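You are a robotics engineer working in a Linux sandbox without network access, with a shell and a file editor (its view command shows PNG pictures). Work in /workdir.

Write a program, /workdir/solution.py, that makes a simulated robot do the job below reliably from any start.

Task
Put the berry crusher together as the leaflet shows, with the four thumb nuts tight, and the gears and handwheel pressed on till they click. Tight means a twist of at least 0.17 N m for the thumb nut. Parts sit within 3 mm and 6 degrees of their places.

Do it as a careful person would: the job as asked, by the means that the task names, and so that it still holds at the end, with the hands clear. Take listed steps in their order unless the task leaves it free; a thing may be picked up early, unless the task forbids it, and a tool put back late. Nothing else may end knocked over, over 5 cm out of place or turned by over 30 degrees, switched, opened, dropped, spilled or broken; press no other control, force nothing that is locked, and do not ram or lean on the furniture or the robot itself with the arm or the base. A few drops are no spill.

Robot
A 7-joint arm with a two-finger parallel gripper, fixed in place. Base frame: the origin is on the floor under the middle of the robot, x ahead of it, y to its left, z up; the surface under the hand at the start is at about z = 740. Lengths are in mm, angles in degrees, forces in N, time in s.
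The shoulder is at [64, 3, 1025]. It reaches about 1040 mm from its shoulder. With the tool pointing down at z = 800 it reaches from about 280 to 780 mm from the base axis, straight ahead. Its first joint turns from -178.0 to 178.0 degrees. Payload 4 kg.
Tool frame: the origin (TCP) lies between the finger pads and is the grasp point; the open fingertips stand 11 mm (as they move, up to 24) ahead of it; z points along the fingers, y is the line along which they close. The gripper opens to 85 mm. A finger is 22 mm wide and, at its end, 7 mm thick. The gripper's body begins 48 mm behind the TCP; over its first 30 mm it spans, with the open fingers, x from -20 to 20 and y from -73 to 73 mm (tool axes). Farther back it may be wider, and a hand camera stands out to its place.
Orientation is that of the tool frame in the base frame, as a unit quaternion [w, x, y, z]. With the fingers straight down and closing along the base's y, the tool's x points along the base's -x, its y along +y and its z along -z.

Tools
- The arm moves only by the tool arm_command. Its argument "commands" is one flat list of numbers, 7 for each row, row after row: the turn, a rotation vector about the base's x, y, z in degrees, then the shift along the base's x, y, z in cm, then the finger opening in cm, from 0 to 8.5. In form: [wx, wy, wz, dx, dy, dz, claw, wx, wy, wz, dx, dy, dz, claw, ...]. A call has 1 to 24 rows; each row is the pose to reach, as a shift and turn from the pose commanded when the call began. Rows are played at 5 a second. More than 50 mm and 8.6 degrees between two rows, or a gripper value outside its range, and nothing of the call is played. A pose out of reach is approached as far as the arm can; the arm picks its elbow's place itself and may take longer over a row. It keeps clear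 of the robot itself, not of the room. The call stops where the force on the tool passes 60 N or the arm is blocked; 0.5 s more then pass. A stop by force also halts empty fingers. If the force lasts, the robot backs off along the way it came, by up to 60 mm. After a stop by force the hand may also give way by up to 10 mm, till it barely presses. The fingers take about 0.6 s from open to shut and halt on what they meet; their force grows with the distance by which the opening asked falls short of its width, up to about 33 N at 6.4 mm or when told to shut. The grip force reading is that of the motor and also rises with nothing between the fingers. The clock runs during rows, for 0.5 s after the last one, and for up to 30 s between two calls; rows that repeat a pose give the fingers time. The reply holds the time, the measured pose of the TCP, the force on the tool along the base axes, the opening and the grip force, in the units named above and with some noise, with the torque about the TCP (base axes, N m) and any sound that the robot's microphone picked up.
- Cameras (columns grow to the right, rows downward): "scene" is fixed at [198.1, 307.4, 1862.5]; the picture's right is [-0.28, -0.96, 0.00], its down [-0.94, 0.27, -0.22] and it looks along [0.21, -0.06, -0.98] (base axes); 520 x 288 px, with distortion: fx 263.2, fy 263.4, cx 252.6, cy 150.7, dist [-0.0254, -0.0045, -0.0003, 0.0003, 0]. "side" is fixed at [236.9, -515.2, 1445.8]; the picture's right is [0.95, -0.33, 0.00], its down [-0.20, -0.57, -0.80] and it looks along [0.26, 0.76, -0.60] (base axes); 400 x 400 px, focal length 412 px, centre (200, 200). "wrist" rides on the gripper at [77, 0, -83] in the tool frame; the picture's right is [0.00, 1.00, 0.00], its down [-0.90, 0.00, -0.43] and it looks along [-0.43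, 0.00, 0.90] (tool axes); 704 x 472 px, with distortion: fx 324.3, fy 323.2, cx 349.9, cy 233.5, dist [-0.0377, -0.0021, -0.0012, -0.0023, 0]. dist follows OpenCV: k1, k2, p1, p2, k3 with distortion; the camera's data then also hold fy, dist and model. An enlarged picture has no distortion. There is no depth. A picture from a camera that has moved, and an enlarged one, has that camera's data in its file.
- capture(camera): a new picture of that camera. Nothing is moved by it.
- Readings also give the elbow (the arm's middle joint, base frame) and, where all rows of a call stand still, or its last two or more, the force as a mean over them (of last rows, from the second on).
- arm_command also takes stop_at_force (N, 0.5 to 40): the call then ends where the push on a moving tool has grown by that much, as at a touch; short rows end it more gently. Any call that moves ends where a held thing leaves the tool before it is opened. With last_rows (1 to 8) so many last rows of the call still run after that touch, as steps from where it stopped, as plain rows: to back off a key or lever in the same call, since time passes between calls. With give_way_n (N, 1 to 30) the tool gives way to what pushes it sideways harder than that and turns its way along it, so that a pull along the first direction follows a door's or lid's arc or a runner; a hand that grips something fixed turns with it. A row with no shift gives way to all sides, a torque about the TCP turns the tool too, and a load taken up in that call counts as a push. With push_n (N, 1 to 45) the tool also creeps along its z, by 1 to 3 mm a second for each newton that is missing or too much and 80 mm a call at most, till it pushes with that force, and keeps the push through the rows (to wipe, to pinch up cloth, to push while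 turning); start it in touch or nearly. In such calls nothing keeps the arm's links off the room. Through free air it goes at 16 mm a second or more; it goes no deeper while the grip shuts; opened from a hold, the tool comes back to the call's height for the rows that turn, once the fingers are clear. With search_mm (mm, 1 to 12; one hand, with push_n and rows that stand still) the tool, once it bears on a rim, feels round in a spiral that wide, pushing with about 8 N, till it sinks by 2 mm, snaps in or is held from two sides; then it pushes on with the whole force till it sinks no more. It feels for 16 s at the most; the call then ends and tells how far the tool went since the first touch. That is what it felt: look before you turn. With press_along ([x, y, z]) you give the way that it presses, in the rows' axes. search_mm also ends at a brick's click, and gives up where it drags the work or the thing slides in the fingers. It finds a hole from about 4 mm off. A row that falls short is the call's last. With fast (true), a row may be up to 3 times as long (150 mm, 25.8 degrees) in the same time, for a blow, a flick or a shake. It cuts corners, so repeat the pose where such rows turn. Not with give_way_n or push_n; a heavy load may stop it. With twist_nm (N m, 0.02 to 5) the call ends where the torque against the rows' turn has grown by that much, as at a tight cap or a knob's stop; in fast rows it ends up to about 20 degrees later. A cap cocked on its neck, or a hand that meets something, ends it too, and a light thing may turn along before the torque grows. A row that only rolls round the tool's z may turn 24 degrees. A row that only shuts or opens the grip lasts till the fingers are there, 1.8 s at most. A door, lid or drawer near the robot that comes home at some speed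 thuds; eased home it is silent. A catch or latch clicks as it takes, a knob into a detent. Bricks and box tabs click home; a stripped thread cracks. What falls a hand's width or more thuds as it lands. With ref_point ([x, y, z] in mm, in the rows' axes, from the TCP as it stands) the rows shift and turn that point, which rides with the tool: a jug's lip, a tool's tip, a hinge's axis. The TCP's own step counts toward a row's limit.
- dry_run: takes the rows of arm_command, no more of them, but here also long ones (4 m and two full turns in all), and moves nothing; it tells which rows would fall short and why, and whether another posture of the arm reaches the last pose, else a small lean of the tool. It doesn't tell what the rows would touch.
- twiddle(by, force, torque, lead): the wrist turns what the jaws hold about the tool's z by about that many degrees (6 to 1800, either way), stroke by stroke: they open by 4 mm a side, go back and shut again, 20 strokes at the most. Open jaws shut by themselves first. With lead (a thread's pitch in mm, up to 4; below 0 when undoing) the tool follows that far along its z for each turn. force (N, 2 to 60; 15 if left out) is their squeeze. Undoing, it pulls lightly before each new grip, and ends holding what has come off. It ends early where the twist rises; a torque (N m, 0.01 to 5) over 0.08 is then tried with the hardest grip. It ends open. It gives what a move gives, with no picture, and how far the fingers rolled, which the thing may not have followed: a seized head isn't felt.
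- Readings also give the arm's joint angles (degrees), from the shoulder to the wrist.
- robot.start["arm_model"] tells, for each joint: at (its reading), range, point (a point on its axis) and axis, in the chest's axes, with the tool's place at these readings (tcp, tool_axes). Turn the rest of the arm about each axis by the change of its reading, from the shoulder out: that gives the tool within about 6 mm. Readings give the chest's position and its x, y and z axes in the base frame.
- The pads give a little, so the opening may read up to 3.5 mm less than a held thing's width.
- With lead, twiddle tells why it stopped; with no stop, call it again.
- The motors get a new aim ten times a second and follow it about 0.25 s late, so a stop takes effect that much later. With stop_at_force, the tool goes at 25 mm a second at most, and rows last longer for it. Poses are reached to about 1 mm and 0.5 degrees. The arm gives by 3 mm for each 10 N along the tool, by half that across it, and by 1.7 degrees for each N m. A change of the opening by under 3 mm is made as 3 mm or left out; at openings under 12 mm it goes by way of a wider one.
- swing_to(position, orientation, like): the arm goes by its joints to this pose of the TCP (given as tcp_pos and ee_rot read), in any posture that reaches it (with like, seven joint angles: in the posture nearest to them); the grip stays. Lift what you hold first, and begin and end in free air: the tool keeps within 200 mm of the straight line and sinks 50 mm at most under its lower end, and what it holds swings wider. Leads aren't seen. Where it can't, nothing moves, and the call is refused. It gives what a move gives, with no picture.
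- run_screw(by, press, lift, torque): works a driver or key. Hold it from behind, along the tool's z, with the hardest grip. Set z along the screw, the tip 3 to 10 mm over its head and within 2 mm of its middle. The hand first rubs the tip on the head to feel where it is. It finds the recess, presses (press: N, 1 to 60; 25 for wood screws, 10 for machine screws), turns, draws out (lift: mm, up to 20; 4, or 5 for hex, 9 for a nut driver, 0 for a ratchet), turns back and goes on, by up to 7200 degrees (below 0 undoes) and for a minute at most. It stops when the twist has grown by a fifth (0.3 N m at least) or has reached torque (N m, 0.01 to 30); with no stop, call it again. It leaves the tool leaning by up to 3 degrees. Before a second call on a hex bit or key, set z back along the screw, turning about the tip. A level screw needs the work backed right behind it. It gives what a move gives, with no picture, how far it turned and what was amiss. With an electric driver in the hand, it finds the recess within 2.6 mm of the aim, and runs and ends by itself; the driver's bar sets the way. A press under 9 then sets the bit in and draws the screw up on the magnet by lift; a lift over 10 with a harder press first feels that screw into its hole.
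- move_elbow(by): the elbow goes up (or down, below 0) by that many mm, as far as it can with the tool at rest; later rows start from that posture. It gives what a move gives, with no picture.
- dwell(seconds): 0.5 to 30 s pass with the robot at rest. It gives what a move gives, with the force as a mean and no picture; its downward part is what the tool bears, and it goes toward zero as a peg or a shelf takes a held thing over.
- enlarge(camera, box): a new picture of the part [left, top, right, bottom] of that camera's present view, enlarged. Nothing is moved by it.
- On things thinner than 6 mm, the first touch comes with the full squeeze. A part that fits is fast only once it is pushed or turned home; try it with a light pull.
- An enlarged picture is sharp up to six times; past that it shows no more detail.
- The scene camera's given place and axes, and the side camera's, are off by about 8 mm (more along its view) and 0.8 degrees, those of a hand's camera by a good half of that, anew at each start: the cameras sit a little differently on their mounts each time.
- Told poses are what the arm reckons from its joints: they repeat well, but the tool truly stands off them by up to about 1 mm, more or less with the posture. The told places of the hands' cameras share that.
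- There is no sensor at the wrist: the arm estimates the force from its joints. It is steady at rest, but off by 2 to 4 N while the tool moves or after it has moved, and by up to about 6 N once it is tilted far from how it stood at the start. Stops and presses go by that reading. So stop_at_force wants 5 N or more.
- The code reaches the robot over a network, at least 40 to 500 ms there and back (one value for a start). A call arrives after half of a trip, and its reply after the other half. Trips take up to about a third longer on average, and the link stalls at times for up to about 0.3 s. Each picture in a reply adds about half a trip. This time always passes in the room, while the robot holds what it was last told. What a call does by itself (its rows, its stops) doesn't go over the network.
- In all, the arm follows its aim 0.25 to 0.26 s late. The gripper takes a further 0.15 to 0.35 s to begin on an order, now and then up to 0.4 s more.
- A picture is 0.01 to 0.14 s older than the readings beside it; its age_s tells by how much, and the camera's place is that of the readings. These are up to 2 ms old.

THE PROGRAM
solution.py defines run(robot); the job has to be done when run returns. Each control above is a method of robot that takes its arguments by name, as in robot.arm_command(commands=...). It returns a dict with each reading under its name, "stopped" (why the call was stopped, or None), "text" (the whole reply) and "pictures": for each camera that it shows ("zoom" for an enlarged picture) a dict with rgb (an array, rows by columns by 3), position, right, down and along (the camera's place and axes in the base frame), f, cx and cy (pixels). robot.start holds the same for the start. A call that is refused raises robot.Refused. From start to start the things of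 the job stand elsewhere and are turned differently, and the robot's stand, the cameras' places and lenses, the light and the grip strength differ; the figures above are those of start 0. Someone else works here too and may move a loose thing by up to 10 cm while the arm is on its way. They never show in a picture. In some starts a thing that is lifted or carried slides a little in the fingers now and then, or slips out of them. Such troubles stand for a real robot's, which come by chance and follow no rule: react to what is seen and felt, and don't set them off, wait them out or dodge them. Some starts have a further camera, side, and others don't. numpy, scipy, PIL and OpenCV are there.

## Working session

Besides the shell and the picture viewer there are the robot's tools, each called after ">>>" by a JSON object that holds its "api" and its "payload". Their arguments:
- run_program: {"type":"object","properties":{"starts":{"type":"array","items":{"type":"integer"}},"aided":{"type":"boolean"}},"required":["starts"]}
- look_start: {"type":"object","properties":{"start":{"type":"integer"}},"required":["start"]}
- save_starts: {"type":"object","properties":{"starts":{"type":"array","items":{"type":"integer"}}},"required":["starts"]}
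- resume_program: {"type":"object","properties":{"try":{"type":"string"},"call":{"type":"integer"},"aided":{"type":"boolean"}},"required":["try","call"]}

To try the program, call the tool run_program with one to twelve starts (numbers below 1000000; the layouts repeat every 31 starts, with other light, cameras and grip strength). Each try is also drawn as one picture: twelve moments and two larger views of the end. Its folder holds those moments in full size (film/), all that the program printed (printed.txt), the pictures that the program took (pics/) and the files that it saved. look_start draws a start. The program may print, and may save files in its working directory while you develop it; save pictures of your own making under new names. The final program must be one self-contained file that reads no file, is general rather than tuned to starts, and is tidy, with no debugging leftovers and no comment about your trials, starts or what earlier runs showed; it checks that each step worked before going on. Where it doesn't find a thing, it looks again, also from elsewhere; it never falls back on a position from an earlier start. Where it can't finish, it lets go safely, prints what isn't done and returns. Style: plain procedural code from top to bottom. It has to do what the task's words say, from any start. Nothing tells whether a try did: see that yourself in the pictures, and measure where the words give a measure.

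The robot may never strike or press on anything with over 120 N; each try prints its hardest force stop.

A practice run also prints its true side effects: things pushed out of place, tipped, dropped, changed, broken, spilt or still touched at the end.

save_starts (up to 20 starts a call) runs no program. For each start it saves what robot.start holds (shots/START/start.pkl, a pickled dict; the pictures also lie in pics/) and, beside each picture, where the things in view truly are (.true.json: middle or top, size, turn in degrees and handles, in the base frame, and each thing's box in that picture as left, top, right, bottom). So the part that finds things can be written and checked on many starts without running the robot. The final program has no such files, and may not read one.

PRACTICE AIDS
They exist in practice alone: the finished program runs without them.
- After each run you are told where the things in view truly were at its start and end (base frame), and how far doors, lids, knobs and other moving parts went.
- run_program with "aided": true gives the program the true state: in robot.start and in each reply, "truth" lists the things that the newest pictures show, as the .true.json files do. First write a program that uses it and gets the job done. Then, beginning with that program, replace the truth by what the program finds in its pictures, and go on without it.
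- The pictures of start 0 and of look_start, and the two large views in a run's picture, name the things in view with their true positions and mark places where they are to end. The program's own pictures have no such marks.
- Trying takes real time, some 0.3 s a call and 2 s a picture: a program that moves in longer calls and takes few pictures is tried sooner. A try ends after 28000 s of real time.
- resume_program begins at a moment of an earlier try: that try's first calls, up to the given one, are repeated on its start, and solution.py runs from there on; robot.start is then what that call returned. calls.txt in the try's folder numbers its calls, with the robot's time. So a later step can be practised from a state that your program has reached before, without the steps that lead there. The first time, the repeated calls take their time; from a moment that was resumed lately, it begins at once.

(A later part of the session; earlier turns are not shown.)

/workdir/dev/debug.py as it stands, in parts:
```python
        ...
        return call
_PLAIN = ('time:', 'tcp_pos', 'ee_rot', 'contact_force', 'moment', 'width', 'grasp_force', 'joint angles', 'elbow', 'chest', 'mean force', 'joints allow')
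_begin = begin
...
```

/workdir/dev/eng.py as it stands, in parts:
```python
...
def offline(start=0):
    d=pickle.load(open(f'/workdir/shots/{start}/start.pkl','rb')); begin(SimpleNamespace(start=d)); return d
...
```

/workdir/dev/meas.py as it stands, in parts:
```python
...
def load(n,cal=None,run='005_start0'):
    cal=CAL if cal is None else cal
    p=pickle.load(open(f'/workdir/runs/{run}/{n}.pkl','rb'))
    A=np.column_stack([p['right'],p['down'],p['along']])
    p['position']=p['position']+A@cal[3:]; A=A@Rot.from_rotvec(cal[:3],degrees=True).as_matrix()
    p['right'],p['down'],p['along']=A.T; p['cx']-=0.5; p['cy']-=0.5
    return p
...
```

```bash
cd /workdir && grep -n "out of reach" runs/021_start2/log.txt | head -4 | cut -c1-500; grep -n checkpoint runs/021_start2/log.txt runs/021_start8/log.txt runs/021_start3/log.txt| cut -c1-150; grep -n ">>" runs/021_start8/log.txt | grep -v "force on the tool changed" | head -12 | cut -c1-420;  grep -n ">>" runs/021_start3/log.txt | grep -v "force on the tool changed" | cut -c1-420
```

```text
710:   >> 850 arm_command out of reach, approached as far as the arm can: row 16 (row 16: joint 7 at its end (1 is at the shoulder); short by 3.0 mm and 4.0 degrees)
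711:TROUBLE the hand did not get through (out of reach) 85.3 [319.91, -117.63, 225.99]
712:   >> 852 arm_command out of reach, approached as far as the arm can: row 1 (row 1: joint 7 at its end (1 is at the shoulder); short by 29.0 mm and 0.0 degrees)
713:TROUBLE the hand did not get through (out of reach) 85.3 [319.84, -117.98, 233.99]
runs/021_start2/log.txt:51:== checkpoint s0 call 43 t 101.9 j [102.0, 39.0, -13.0, 42.0, 8.0, 100.0, 86.0]
runs/021_start2/log.txt:123:== checkpoint d1 call 130 t 308.4 j [18.0, 47.0, -39.0, 77.0, 30.0, 66.0, -16.0]
runs/021_start2/log.txt:404:== checkpoint d7 call 436 t 1474.4 j [18.0, 59.0, -16.0, 23.0, 6.0, 83.0, -100.0]
runs/021_start2/log.txt:697:== checkpoint d9 call 832 t 2868.9 j [72.0, 48.0, -13.0, 128.0, -120.0, 35.0, -9.0]
runs/021_start2/log.txt:739:== checkpoint d11 call 876 t 2968.9 j [-23.0, 64.0, -95.0, 66.0, -90.0, -110.0, 176.0]
runs/021_start2/log.txt:810:== checkpoint d15 call 938 t 3112.0 j [-18.0, 81.0, -138.0, 46.0, -96.0, -118.0, 175.0]
runs/021_start2/log.txt:853:== checkpoint d5 call 980 t 3199.9 j [-11.0, 66.0, -111.0, 67.0, -96.0, -117.0, 176.0]
runs/021_start8/log.txt:53:== checkpoint s0 call 42 t 90.9 j [104.0, 39.0, -20.0, 42.0, 13.0, 100.0, 84.0]
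runs/021_start8/log.txt:126:== checkpoint d1 call 134 t 311.2 j [50.0, 40.0, 11.0, 79.0, -8.0, 61.0, 7.0]
runs/021_start8/log.txt:139:== checkpoint d7 call 145 t 333.6 j [31.0, 47.0, -34.0, 90.0, -7.0, 52.0, 92.0]
runs/021_start8/log.txt:217:== checkpoint d9 call 230 t 542.7 j [33.0, 38.0, -19.0, 81.0, 13.0, 63.0, -10.0]
runs/021_start8/log.txt:396:== checkpoint d11 call 443 t 1074.7 j [42.0, 64.0, 96.0, 30.0, 94.0, -103.0, -175.0]
runs/021_start8/log.txt:440:== checkpoint d15 call 471 t 1145.8 j [49.0, 70.0, 105.0, 45.0, 92.0, -100.0, -175.0]
runs/021_start8/log.txt:490:== checkpoint d0 call 528 t 1276.5 j [27.0, 39.0, 8.0, 41.0, 174.0, -101.0, 176.0]
runs/021_start3/log.txt:53:== checkpoint s0 call 43 t 77.4 j [106.0, 40.0, -31.0, 44.0, 20.0, 100.0, 80.0]
runs/021_start3/log.txt:98:== checkpoint d1 call 89 t 177.3 j [50.0, 41.0, 2.0, 77.0, -1.0, 62.0, -3.0]
runs/021_start3/log.txt:190:== checkpoint d7 call 205 t 394.8 j [53.0, 45.0, 23.0, 71.0, -17.0, 68.0, -75.0]
runs/021_start3/log.txt:234:== checkpoint d9 call 252 t 484.9 j [52.0, 36.0, 6.0, 81.0, -4.0, 62.0, -1.0]
runs/021_start3/log.txt:303:== checkpoint d11 call 340 t 665.1 j [55.0, 44.0, -12.0, 88.0, 11.0, 49.0, -72.0]
runs/021_start3/log.txt:398:== checkpoint d15 call 435 t 867.8 j [32.0, 61.0, 49.0, 76.0, -75.0, 78.0, -58.0]
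runs/021_start3/log.txt:461:== checkpoint d17 call 477 t 955.6 j [44.0, 62.0, -29.0, 64.0, -1.0, 73.0, 117.0]
137:   >> 144 arm_command stopped in row 12: the held thing left the tool; the commanded pose is now the measured one
166:   >> 176 arm_command stopped in row 4: the held thing left the tool; the commanded pose is now the measured one
183:   >> 197 arm_command stopped in row 4: the held thing left the tool; the commanded pose is now the measured one
383:   >> 434 arm_command out of reach, approached as far as the arm can: row 4 (row 4: joint 7 at its end (1 is at the shoulder); short by 2.0 mm and 8.0 degrees)
385:   >> 435 arm_command out of reach, approached as far as the arm can: row 1 (row 1: joint 7 at its end (1 is at the shoulder); short by 2.0 mm and 7.0 degrees)
387:   >> 437 arm_command out of reach, approached as far as the arm can: row 1 (row 1: joint 7 at its end (1 is at the shoulder); short by 23.0 mm and 0.0 degrees)
389:   >> 439 arm_command out of reach, approached as far as the arm can: row 1 (row 1: joint 7 at its end (1 is at the shoulder); short by 18.0 mm and 0.0 degrees)
391:   >> 441 arm_command out of reach, approached as far as the arm can: row 1 (row 1: joint 7 at its end (1 is at the shoulder); short by 12.0 mm and 0.0 degrees)
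393:   >> 443 arm_command out of reach, approached as far as the arm can: row 1 (row 1: joint 7 at its end (1 is at the shoulder); short by 8.0 mm and 0.0 degrees)
398:   >> 445 arm_command out of reach, approached as far as the arm can: row 2 (row 2: joint 7 at its end (1 is at the shoulder); short by 12.0 mm and 3.0 degrees)
401:   >> 447 arm_command out of reach, approached as far as the arm can: row 2 (row 2: joint 7 at its end (1 is at the shoulder); short by 12.0 mm and 4.0 degrees)
404:   >> 449 arm_command out of reach, approached as far as the arm can: row 2 (row 2: joint 7 at its end (1 is at the shoulder); short by 13.0 mm and 4.0 degrees)
64:   >> 56 arm_command heard: thud
245:   >> 264 arm_command heard: thud, thud
247:   >> 265 dwell heard: thud, thud, thud, thud
345:   >> 398 dwell stops so far: 1, the hardest at 60 N / stopped: the force on the tool passed its limit at 60 N (the readings are from after the stop); the commanded pose is now the measured one
346:   >> 399 arm_command stops so far: 2, the hardest at 73 N / stopped in row 1: the force on the tool passed its limit at 73 N (the readings are from after the stop); the commanded pose is now the measured one
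348:   >> 400 arm_command stops so far: 2, the hardest at 73 N
350:   >> 401 arm_command stops so far: 2, the hardest at 73 N
351:   >> 402 arm_command stops so far: 2, the hardest at 73 N
352:   >> 403 arm_command stops so far: 2, the hardest at 73 N
356:   >> 405 dwell stops so far: 2, the hardest at 73 N
357:   >> 406 arm_command stops so far: 2, the hardest at 73 N
358:   >> 407 arm_command stops so far: 2, the hardest at 73 N
359:   >> 408 arm_command stops so far: 2, the hardest at 73 N
360:   >> 409 arm_command stops so far: 2, the hardest at 73 N
362:   >> 411 arm_command stops so far: 2, the hardest at 73 N
363:   >> 412 arm_command stops so far: 2, the hardest at 73 N
365:   >> 414 arm_command stops so far: 2, the hardest at 73 N
366:   >> 415 arm_command stops so far: 2, the hardest at 73 N
371:   >> 417 arm_command stops so far: 2, the hardest at 73 N
372:   >> 418 arm_command stops so far: 2, the hardest at 73 N
373:   >> 419 arm_command stops so far: 2, the hardest at 73 N
376:   >> 421 arm_command stops so far: 2, the hardest at 73 N
379:   >> 423 arm_command stops so far: 2, the hardest at 73 N
382:   >> 425 arm_command stops so far: 2, the hardest at 73 N
386:   >> 427 arm_command stops so far: 2, the hardest at 73 N
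387:   >> 428 arm_command stops so far: 2, the hardest at 73 N
388:   >> 429 arm_command stops so far: 2, the hardest at 73 N
391:   >> 431 arm_command stops so far: 2, the hardest at 73 N
392:   >> 432 arm_command stops so far: 2, the hardest at 73 N
393:   >> 433 arm_command stops so far: 2, the hardest at 73 N
394:   >> 434 arm_command stops so far: 2, the hardest at 73 N
400:   >> 436 arm_command stops so far: 2, the hardest at 73 N
401:   >> 437 arm_command stops so far: 2, the hardest at 73 N
402:   >> 438 arm_command stops so far: 2, the hardest at 73 N
405:   >> 440 arm_command stops so far: 2, the hardest at 73 N
408:   >> 442 arm_command stops so far: 2, the hardest at 73 N
411:   >> 444 arm_command stops so far: 2, the hardest at 73 N
415:   >> 446 arm_command stops so far: 2, the hardest at 73 N
416:   >> 447 arm_command stops so far: 2, the hardest at 73 N
417:   >> 448 arm_command stops so far: 2, the hardest at 73 N
419:   >> 449 dwell stops so far: 2, the hardest at 73 N
420:   >> 450 arm_command stops so far: 2, the hardest at 73 N
421:   >> 451 arm_command stops so far: 2, the hardest at 73 N
422:   >> 452 arm_command stops so far: 2, the hardest at 73 N
423:   >> 453 arm_command stops so far: 2, the hardest at 73 N
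425:   >> 455 arm_command stops so far: 2, the hardest at 73 N
427:   >> 457 arm_command stops so far: 2, the hardest at 73 N
434:   >> 459 arm_command stops so far: 2, the hardest at 73 N
435:   >> 460 arm_command stops so far: 2, the hardest at 73 N
436:   >> 461 arm_command stops so far: 2, the hardest at 73 N
439:   >> 463 arm_command stops so far: 2, the hardest at 73 N
442:   >> 465 arm_command stops so far: 2, the hardest at 73 N
445:   >> 467 arm_command stops so far: 2, the hardest at 73 N
449:   >> 469 arm_command stops so far: 2, the hardest at 73 N
450:   >> 470 arm_command stops so far: 2, the hardest at 73 N
451:   >> 471 arm_command stops so far: 2, the hardest at 73 N
454:   >> 473 arm_command stops so far: 2, the hardest at 73 N
455:   >> 474 arm_command stops so far: 2, the hardest at 73 N
456:   >> 475 arm_command stops so far: 2, the hardest at 73 N
457:   >> 476 arm_command stops so far: 2, the hardest at 73 N
```

```bash
cd /workdir && sed -i "s/'joints allow')/'joints allow', 'stops so far')/" dev/debug.py; sed -n 326,349p runs/021_start3/log.txt | cut -c1-330; python3 - <<'EOF'
exec(open('dev/eng.py').read())
offline(0)
import re
L=open('runs/021_start3/calls.txt').read().split('\n')
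for l in L[393:401]: print(l[:260])
EOF
```

```text
   view 133 call 372
   view 134 call 375
   view 135 call 378
   locate blue gear [144.0, -25.0, 24.0] [(280, np.float64(0.84), [0.0, -0.0, -1.0]), (264, np.float64(0.69), [0.0, 0.0, 1.0]), (-52, np.float64(0.28), [-0.0, -1.0, -0.0]), (-52, np.float64(0.27), [0.0, -1.0, -0.0])]
FOUND blue gear [138.74, -27.71, 10.2] [0.0, 0.0, -1.0] 0.84
ASIDE blue gear -45 69.3 0.0 [-0.34, -0.94, -0.0] [[0.58, -0.4, -0.71], [180.8, 55.86, 36.42]]
   view 136 call 382
  refit [-0.02, -0.27, 0.02] 0.11 z 0.02 met 0.85
   view 137 call 384
  refit [0.08, -0.15, -0.01] -0.05 z 0.02 met 0.96
   view 138 call 386
  refit [-0.07, -0.03, -0.03] 0.03 z -0.02 met 0.92
  closed 50.0 off [0.03, -0.47, 1.15]
   view 139 call 388
  grip [0.0, -0.1, 0.1] [0.2, 0.0, -0.0] 0.89
   view 140 call 392
  grip [-0.4, 0.1, 0.2] [0.1, -0.1, 0.0] 0.97
   resync [6.21, -8.87, -5.18] [3.6, -12.3, -4.6]
TROUBLE the hand did not get through (out of reach) 67.7 [155.89, 82.72, 72.84]
   >> 398 dwell stops so far: 1, the hardest at 60 N / stopped: the force on the tool passed its limit at 60 N (the readings are from after the stop); the commanded pose is now the measured one
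   >> 399 arm_command stops so far: 2, the hardest at 73 N / stopped in row 1: the force on the tool passed its limit at 73 N (the readings are from after the stop); the commanded pose is now the measured one
PLAN blue gear 30 40 1.2 [-0.0, -0.0, -1.0] [[-0.87, 0.13, -0.48], [119.41, 20.2, 94.35]]
   >> 400 arm_command stops so far: 2, the hardest at 73 N
   resync [-2.9, -11.9, 3.5] [0.1, 2.6, 1.9]
394 782.5 s arm_command
395 784.4 s arm_command
396 785.8 s arm_command
397 786.9 s arm_command
398 787.7 s dwell
399 792.8 s arm_command
400 795.1 s arm_command
401 796.4 s arm_command
```

```bash
cd /workdir && ls runs/021_start3/film; python3 dev/mont.py 2 700 runs/021_start3/s140.jpg runs/021_start3/s141.jpg runs/021_start3/film/*0[89]*.png; cat dev/mont.py | head -20
```

```text
00_0s.png
01_42s.png
02_65s.png
03_126s.png
04_164s.png
05_230s.png
06_294s.png
07_404s.png
08_501s.png
09_698s.png
10_821s.png
11_956s.png
import sys,cv2,numpy as np
# mont.py cols cellw files...
cols=int(sys.argv[1]); w=int(sys.argv[2]); ims=[]
for f in sys.argv[3:]:
    i=cv2.imread(f)
    if i is None: continue
    h=int(w*472/704); s=min(w/i.shape[1],h/i.shape[0]); i=cv2.resize(i,(int(i.shape[1]*s),int(i.shape[0]*s)),interpolation=cv2.INTER_AREA)
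    c=np.zeros((h,w,3),np.uint8); c[:i.shape[0],:i.shape[1]]=(255*(i/255.)**0.8).astype(np.uint8)
    cv2.putText(c,f.split('/')[-1][:-4],(3,14),0,0.5,(0,255,255),1); ims.append(c)
while len(ims)%cols: ims.append(ims[0]*0)
cv2.imwrite('/tmp/a.png',np.vstack([np.hstack(ims[i:i+cols]) for i in range(0,len(ims),cols)]))
```

View /tmp/a.png

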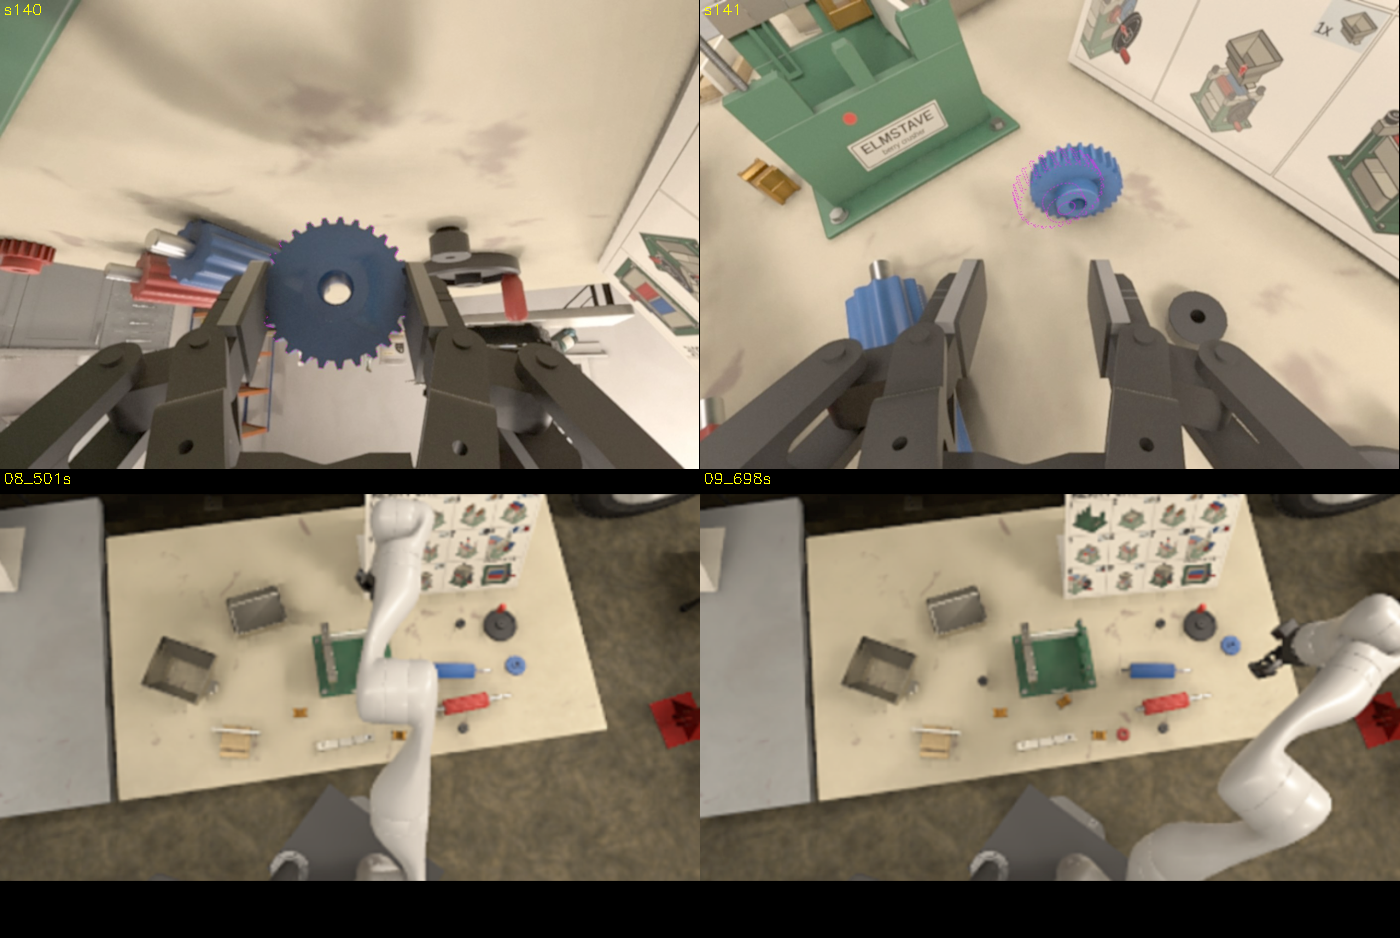

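```bash
cd /workdir && for r in 019_start35 019_start41 019_start38; do grep checkpoint runs/$r/log.txt | sed 's/.* j //; s/\.0//g; s/ //g' | tr '\n' ' '; echo; done; python3 - <<'EOF'
import pickle
d=pickle.load(open('/workdir/shots/0/start.pkl','rb')); print(d['arm_model']['range'], d.keys())
EOF
sed -n 370,384p runs/021_start8/log.txt | cut -c1-200; grep -n "unwind" -A14 /tmp/src_ctx4*/5*.py /tmp/src*/5*.py 2>/dev/null | head -30
```

```text
[100,38,-14,43,9,99,86] [51,55,39,67,-33,68,-58] [49,42,19,78,-14,62,17] [50,36,19,89,-14,57,18] [36,46,21,70,-16,67,31] [36,40,23,81,-17,61,34] [51,56,44,58,-30,86,-59] [19,40,21,140,-123,65,73] [53,50,46,66,-34,78,-56] [34,32,5,88,-3,59,107] [52,38,25,80,-16,66,19] [37,49,24,59,-15,83,28] [39,42,-1,65,1,72,-34] [63,31,40,93,-23,63,-121] [36,48,22,56,-17,78,-115] [38,34,26,83,-16,67,-109] [-20,88,-27,39,-42,100,21] [-20,79,-20,47,-40,99,7] [-22,82,-22,43,-39,101,10] [36,44,9,50,-7,86,-74] 
[108,42,-38,43,25,100,77] [53,50,13,70,-11,62,-85] [49,42,-9,76,6,62,-14] [48,38,-11,86,8,58,-16] [34,42,-11,78,8,61,-2] [32,37,-14,87,10,57,-3] [50,60,10,41,-8,99,-88] [70,29,28,144,17,-37,67] [54,42,12,69,-9,69,-86] [56,30,12,92,-8,59,-86] [49,38,-10,78,7,65,-15] [33,37,-12,80,8,64,-1] [46,44,-15,64,11,72,2] [65,29,14,91,-7,60,-38] [41,43,0,64,-0,73,-41] [65,33,39,90,-20,67,-129] [-8,76,-16,64,-51,91,21] [-13,76,-16,71,-50,91,36] [-4,71,-7,61,-47,98,-9] [82,28,35,86,0,71,-96] 
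[94,38,5,42,-3,100,92] [31,62,43,53,-39,77,-87] [33,53,25,55,-20,76,-12] [37,47,26,68,-20,69,-11] [19,55,25,52,-21,85,1] [19,57,25,50,-21,93,0] [28,62,45,43,-38,96,-89] [55,40,16,130,123,41,100] [34,56,49,54,-40,84,-86] [27,38,14,78,-9,65,78] [38,50,34,59,-26,78,-8] [38,33,37,95,-24,44,8] [20,56,-6,38,5,86,10] [24,39,-3,71,2,70,-17] [12,48,5,54,-3,78,-34] [18,33,9,83,-5,64,-43] [-39,93,-37,42,-38,98,65] [-35,85,-11,56,-57,104,-120] [-52,101,-67,52,-6,89,114] [21,47,-33,57,41,100,42] 
[[-175.0, 175.0], [-126.0, 126.0], [-175.0, 175.0], [2.0, 145.0], [-175.0, 175.0], [-117.0, 117.0], [-175.0, 175.0]] dict_keys(['stopped', 'text', 'time', 'tcp_pos', 'ee_rot', 'contact_force', 'moment', 'width', 'grasp_force', 'joint angles', 'elbow', 'chest position', 'chest axes', 'pictures', 'arm_model'])
   locate nut [128.0, 298.0, 68.0] [(0, 0.0, [0.0, 0.0, 1.0]), (0, 0.0, [0.0, -1.0, 0.0]), (0, 0.0, [0.0, -1.0, 0.0]), (0, 0.0, [0.0, 0.0, -1.0])]
   locate nut [122.0, 258.0, 22.0] [(0, np.float64(0.35), [0.0, -1.0, -0.1]), (-4, np.float64(0.3), [-0.0, -0.0, 1.0]), (-11, np.float64(0.28), [-0.0, -1.0, 0.0]), (-15, np.float64(0.24), [-0.0, 0.0, 
FOUND nut [151.56, 206.65, 45.99] [0.05, -0.99, 0.15] 0.57
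ASIDE nut 32 41.1 1.28 [-0.0, -0.0, -1.0] [[-0.26, -0.46, -0.85], [-184.91, 18.93, 29.45]]
   view 150 call 421
  refit [2.08, -6.21, -0.01] 7.28 z -0.01 met 0.42
   view 151 call 423
  refit [2.39, 1.42, 0.03] -1.17 z 0.02 met 0.43
   view 152 call 425
  refit [2.87, -2.16, -0.03] 4.2 z -0.01 met 0.36
TROUBLE the nut is not where it was 41.3 [161.34, 188.52, 59.06]
   view 153 call 431
   view 154 call 433
   >> 434 arm_command out of reach, approached as far as the arm can: row 4 (row 4: joint 7 at its end (1 is at the shoulder); short by 2.0 mm and 8.0 degrees)
   resync [0.36, 32.42, 5.27] [1.9, -0.2, 0.5]
```

```bash
cd /workdir && ls && wc -l src/*.py
```

```text
__pycache__
dev
pics
runs
shots
solution.py
src
start0
   82 src/10_geom.py
  103 src/20_solids.py
  201 src/30_vision.py
  144 src/40_parts.py
  162 src/50_motion.py
  190 src/60_find.py
  178 src/65_detect.py
  138 src/67_lost.py
  251 src/70_plan.py
  160 src/75_handle.py
  235 src/80_steps.py
   28 src/90_run.py
 1872 total
```

```bash
cd /workdir && cat src/10_*.py src/20_*.py
```

```text
"""Assemble the berry crusher as its leaflet shows.

Every part is a small solid model whose edges are fitted to pictures of the wrist camera.
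A pose is a 4 x 4 matrix in the base frame; lengths are in mm and angles in degrees.
"""
import heapq
from itertools import islice, product
from types import SimpleNamespace

import cv2
import numpy as np
from scipy import ndimage
from scipy.optimize import least_squares
from scipy.spatial.transform import Rotation

X, Y, Z = np.eye(3)
S = SimpleNamespace()


# ---------------------------------------------------------------- geometry

def unit(v):
    v = np.asarray(v, float)
    return v / np.maximum(np.linalg.norm(v, axis=-1, keepdims=True), 1e-12)


def norm(v):
    return float(np.linalg.norm(v))


def wrap(angle, period=360.0):
    return (angle + period / 2) % period - period / 2


def rotation(vector):
    return cv2.Rodrigues(np.radians(np.asarray(vector, float)))[0]


def rotation_vector(matrix):
    return Rotation.from_matrix(matrix[:3, :3]).as_rotvec(degrees=True)


def pose(place=(0, 0, 0), axes=None):
    T = np.eye(4)
    T[:3, 3] = place
    if axes is not None:
        T[:3, :3] = axes
    return T


def shift(x=0.0, y=0.0, z=0.0):
    return pose((x, y, z))


def turn(axis, angle):
    return pose(axes=rotation(np.asarray(axis) * angle))


def flat_pose(x, y, z, yaw):
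    return shift(x, y, z) @ turn(Z, yaw)


def inverse(T):
    return pose(-T[:3, :3].T @ T[:3, 3], T[:3, :3].T)


def apply(T, points):
    return np.asarray(points, float) @ T[:3, :3].T + T[:3, 3]


def heading(v):
    return float(np.degrees(np.arctan2(v[1], v[0])))


def direction(angle):
    return np.array([np.cos(np.radians(angle)), np.sin(np.radians(angle)), 0.0])


def angle_between(a, b):
    return float(np.degrees(np.arccos(np.clip(unit(a) @ unit(b), -1, 1))))


# ---------------------------------------------------------------- solid models

def prism(outline, axis, low, high):
    """A convex solid, given as its two end polygons."""
    outline = np.array(outline, float)
    return np.array([np.insert(outline, axis, level, axis=1) for level in (low, high)])


def box(x0, x1, y0, y1, z0, z1):
    return prism([(x0, y0), (x1, y0), (x1, y1), (x0, y1)], 2, z0, z1)


def circle(radius, middle=(0, 0), sides=32):
    a = np.arange(sides) * 2 * np.pi / sides
    return np.column_stack([np.cos(a), np.sin(a)]) * radius + middle


def cylinder(radius, low, high, middle=(0, 0), axis=2, sides=32):
    return prism(circle(radius, middle, sides), axis, low, high)


def ring(radius, z, middle=(0, 0), sides=20):
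    return np.insert(circle(radius, middle, sides), 2, z, axis=1)


def mirrored(solids, *axes):
    for axis in axes:
        solids = solids + [s * (1 - 2 * np.eye(3)[axis]) for s in solids]
    return solids


def planes_of(solid):
    """Outward normals and offsets of the side faces, then of the two ends."""
    low, high = solid
    ahead = np.roll(solid, -1, axis=1)
    normals = np.vstack([np.cross(ahead[1] - low, high - ahead[0]),
                         np.cross(solid - solid.mean(1, keepdims=True), ahead - solid).sum(1)])
    on = np.vstack([low, low[0], high[0]])
    normals = unit(normals)
    normals *= np.sign(((on - solid.mean((0, 1))) * normals).sum(1))[:, None]
    return normals, (normals * on).sum(1)


def inside(planes, points, margin=0.0):
    hit = np.zeros(len(points), bool)
    for normals, offsets in planes:
        hit |= (points @ normals.T - offsets < margin).all(1)
    return hit


def hidden(planes, points, eye):
    """Which points lie behind one of the solids, as seen from the eye."""
    rays = unit(eye - points)
    far = np.linalg.norm(eye - points, axis=1)
    out = np.zeros(len(points), bool)
    for normals, offsets in planes:
        rate = rays @ normals.T
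        t = (offsets - 0.03 - points @ normals.T) / np.where(abs(rate) < 1e-9, 1e-9, rate)
        enter = np.where(rate < 0, t, 0).max(1).clip(0)
        leave = np.minimum(np.where(rate > -1e-9, t, np.inf).min(1), far)
        out |= leave - enter > 0.25
    return out


def make_model(solids, loops=(), step=3.0, walls=None):
    """Sample the edges of a union of solids and of closed lines. Other things meet its walls, where these differ.

    The points of a long edge share its errors, so each of them weighs less.
    """
    planes = [planes_of(s) for s in solids]
    edges = []
    for solid, (normals, _) in zip(solids, planes):
        n = solid.shape[1]
        for i in range(n):
            j = (i + 1) % n
            edges += [(solid[0, i], solid[0, j], normals[i], normals[n]),
                      (solid[1, i], solid[1, j], normals[i], normals[n + 1]),
                      (solid[0, j], solid[1, j], normals[i], normals[j])]
    for loop in loops:
        edges += [(a, b, np.zeros(3), np.zeros(3)) for a, b in zip(loop, np.roll(loop, -1, axis=0))]
    rows, weights = [], []
    for a, b, first, second in edges:
        length = norm(b - a)
        count = max(1, round(length / step), min(4, int(length * 1.5 / step)))
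        weights += [min(1, np.sqrt(10 / max(length, 1)))] * count
        rows += [(a + (b - a) * (k + 0.5) / count, unit(b - a), first, second) for k in range(count)]
    points, tangents, first, second = np.array(rows).transpose(1, 0, 2)
    bend = (first * second).sum(1, keepdims=True)
    past_first = inside(planes, points + 0.2 * unit(first - second * bend) - 0.02 * second)
    past_second = inside(planes, points + 0.2 * unit(second - first * bend) - 0.02 * first)
    covered = inside(planes, points + 0.2 * unit(first + second))
    keep = ~first.any(1) | ~(past_first | past_second) | (covered & (past_first != past_second))
    corners = np.vstack([s.reshape(-1, 3) for s in solids or walls])
    return SimpleNamespace(corners=corners, low=corners.min(0), high=corners.max(0), planes=planes,
                           walls=[planes_of(s) for s in walls] if walls else planes,
                           points=points[keep], tangents=tangents[keep], first=first[keep], second=second[keep],
                           smooth=bend[keep, 0] > 0.9, weights=np.array(weights)[keep])


def placed_planes(planes, T):
    return [(n @ T[:3, :3].T, d + n @ (T[:3, :3].T @ T[:3, 3])) for n, d in planes]
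```

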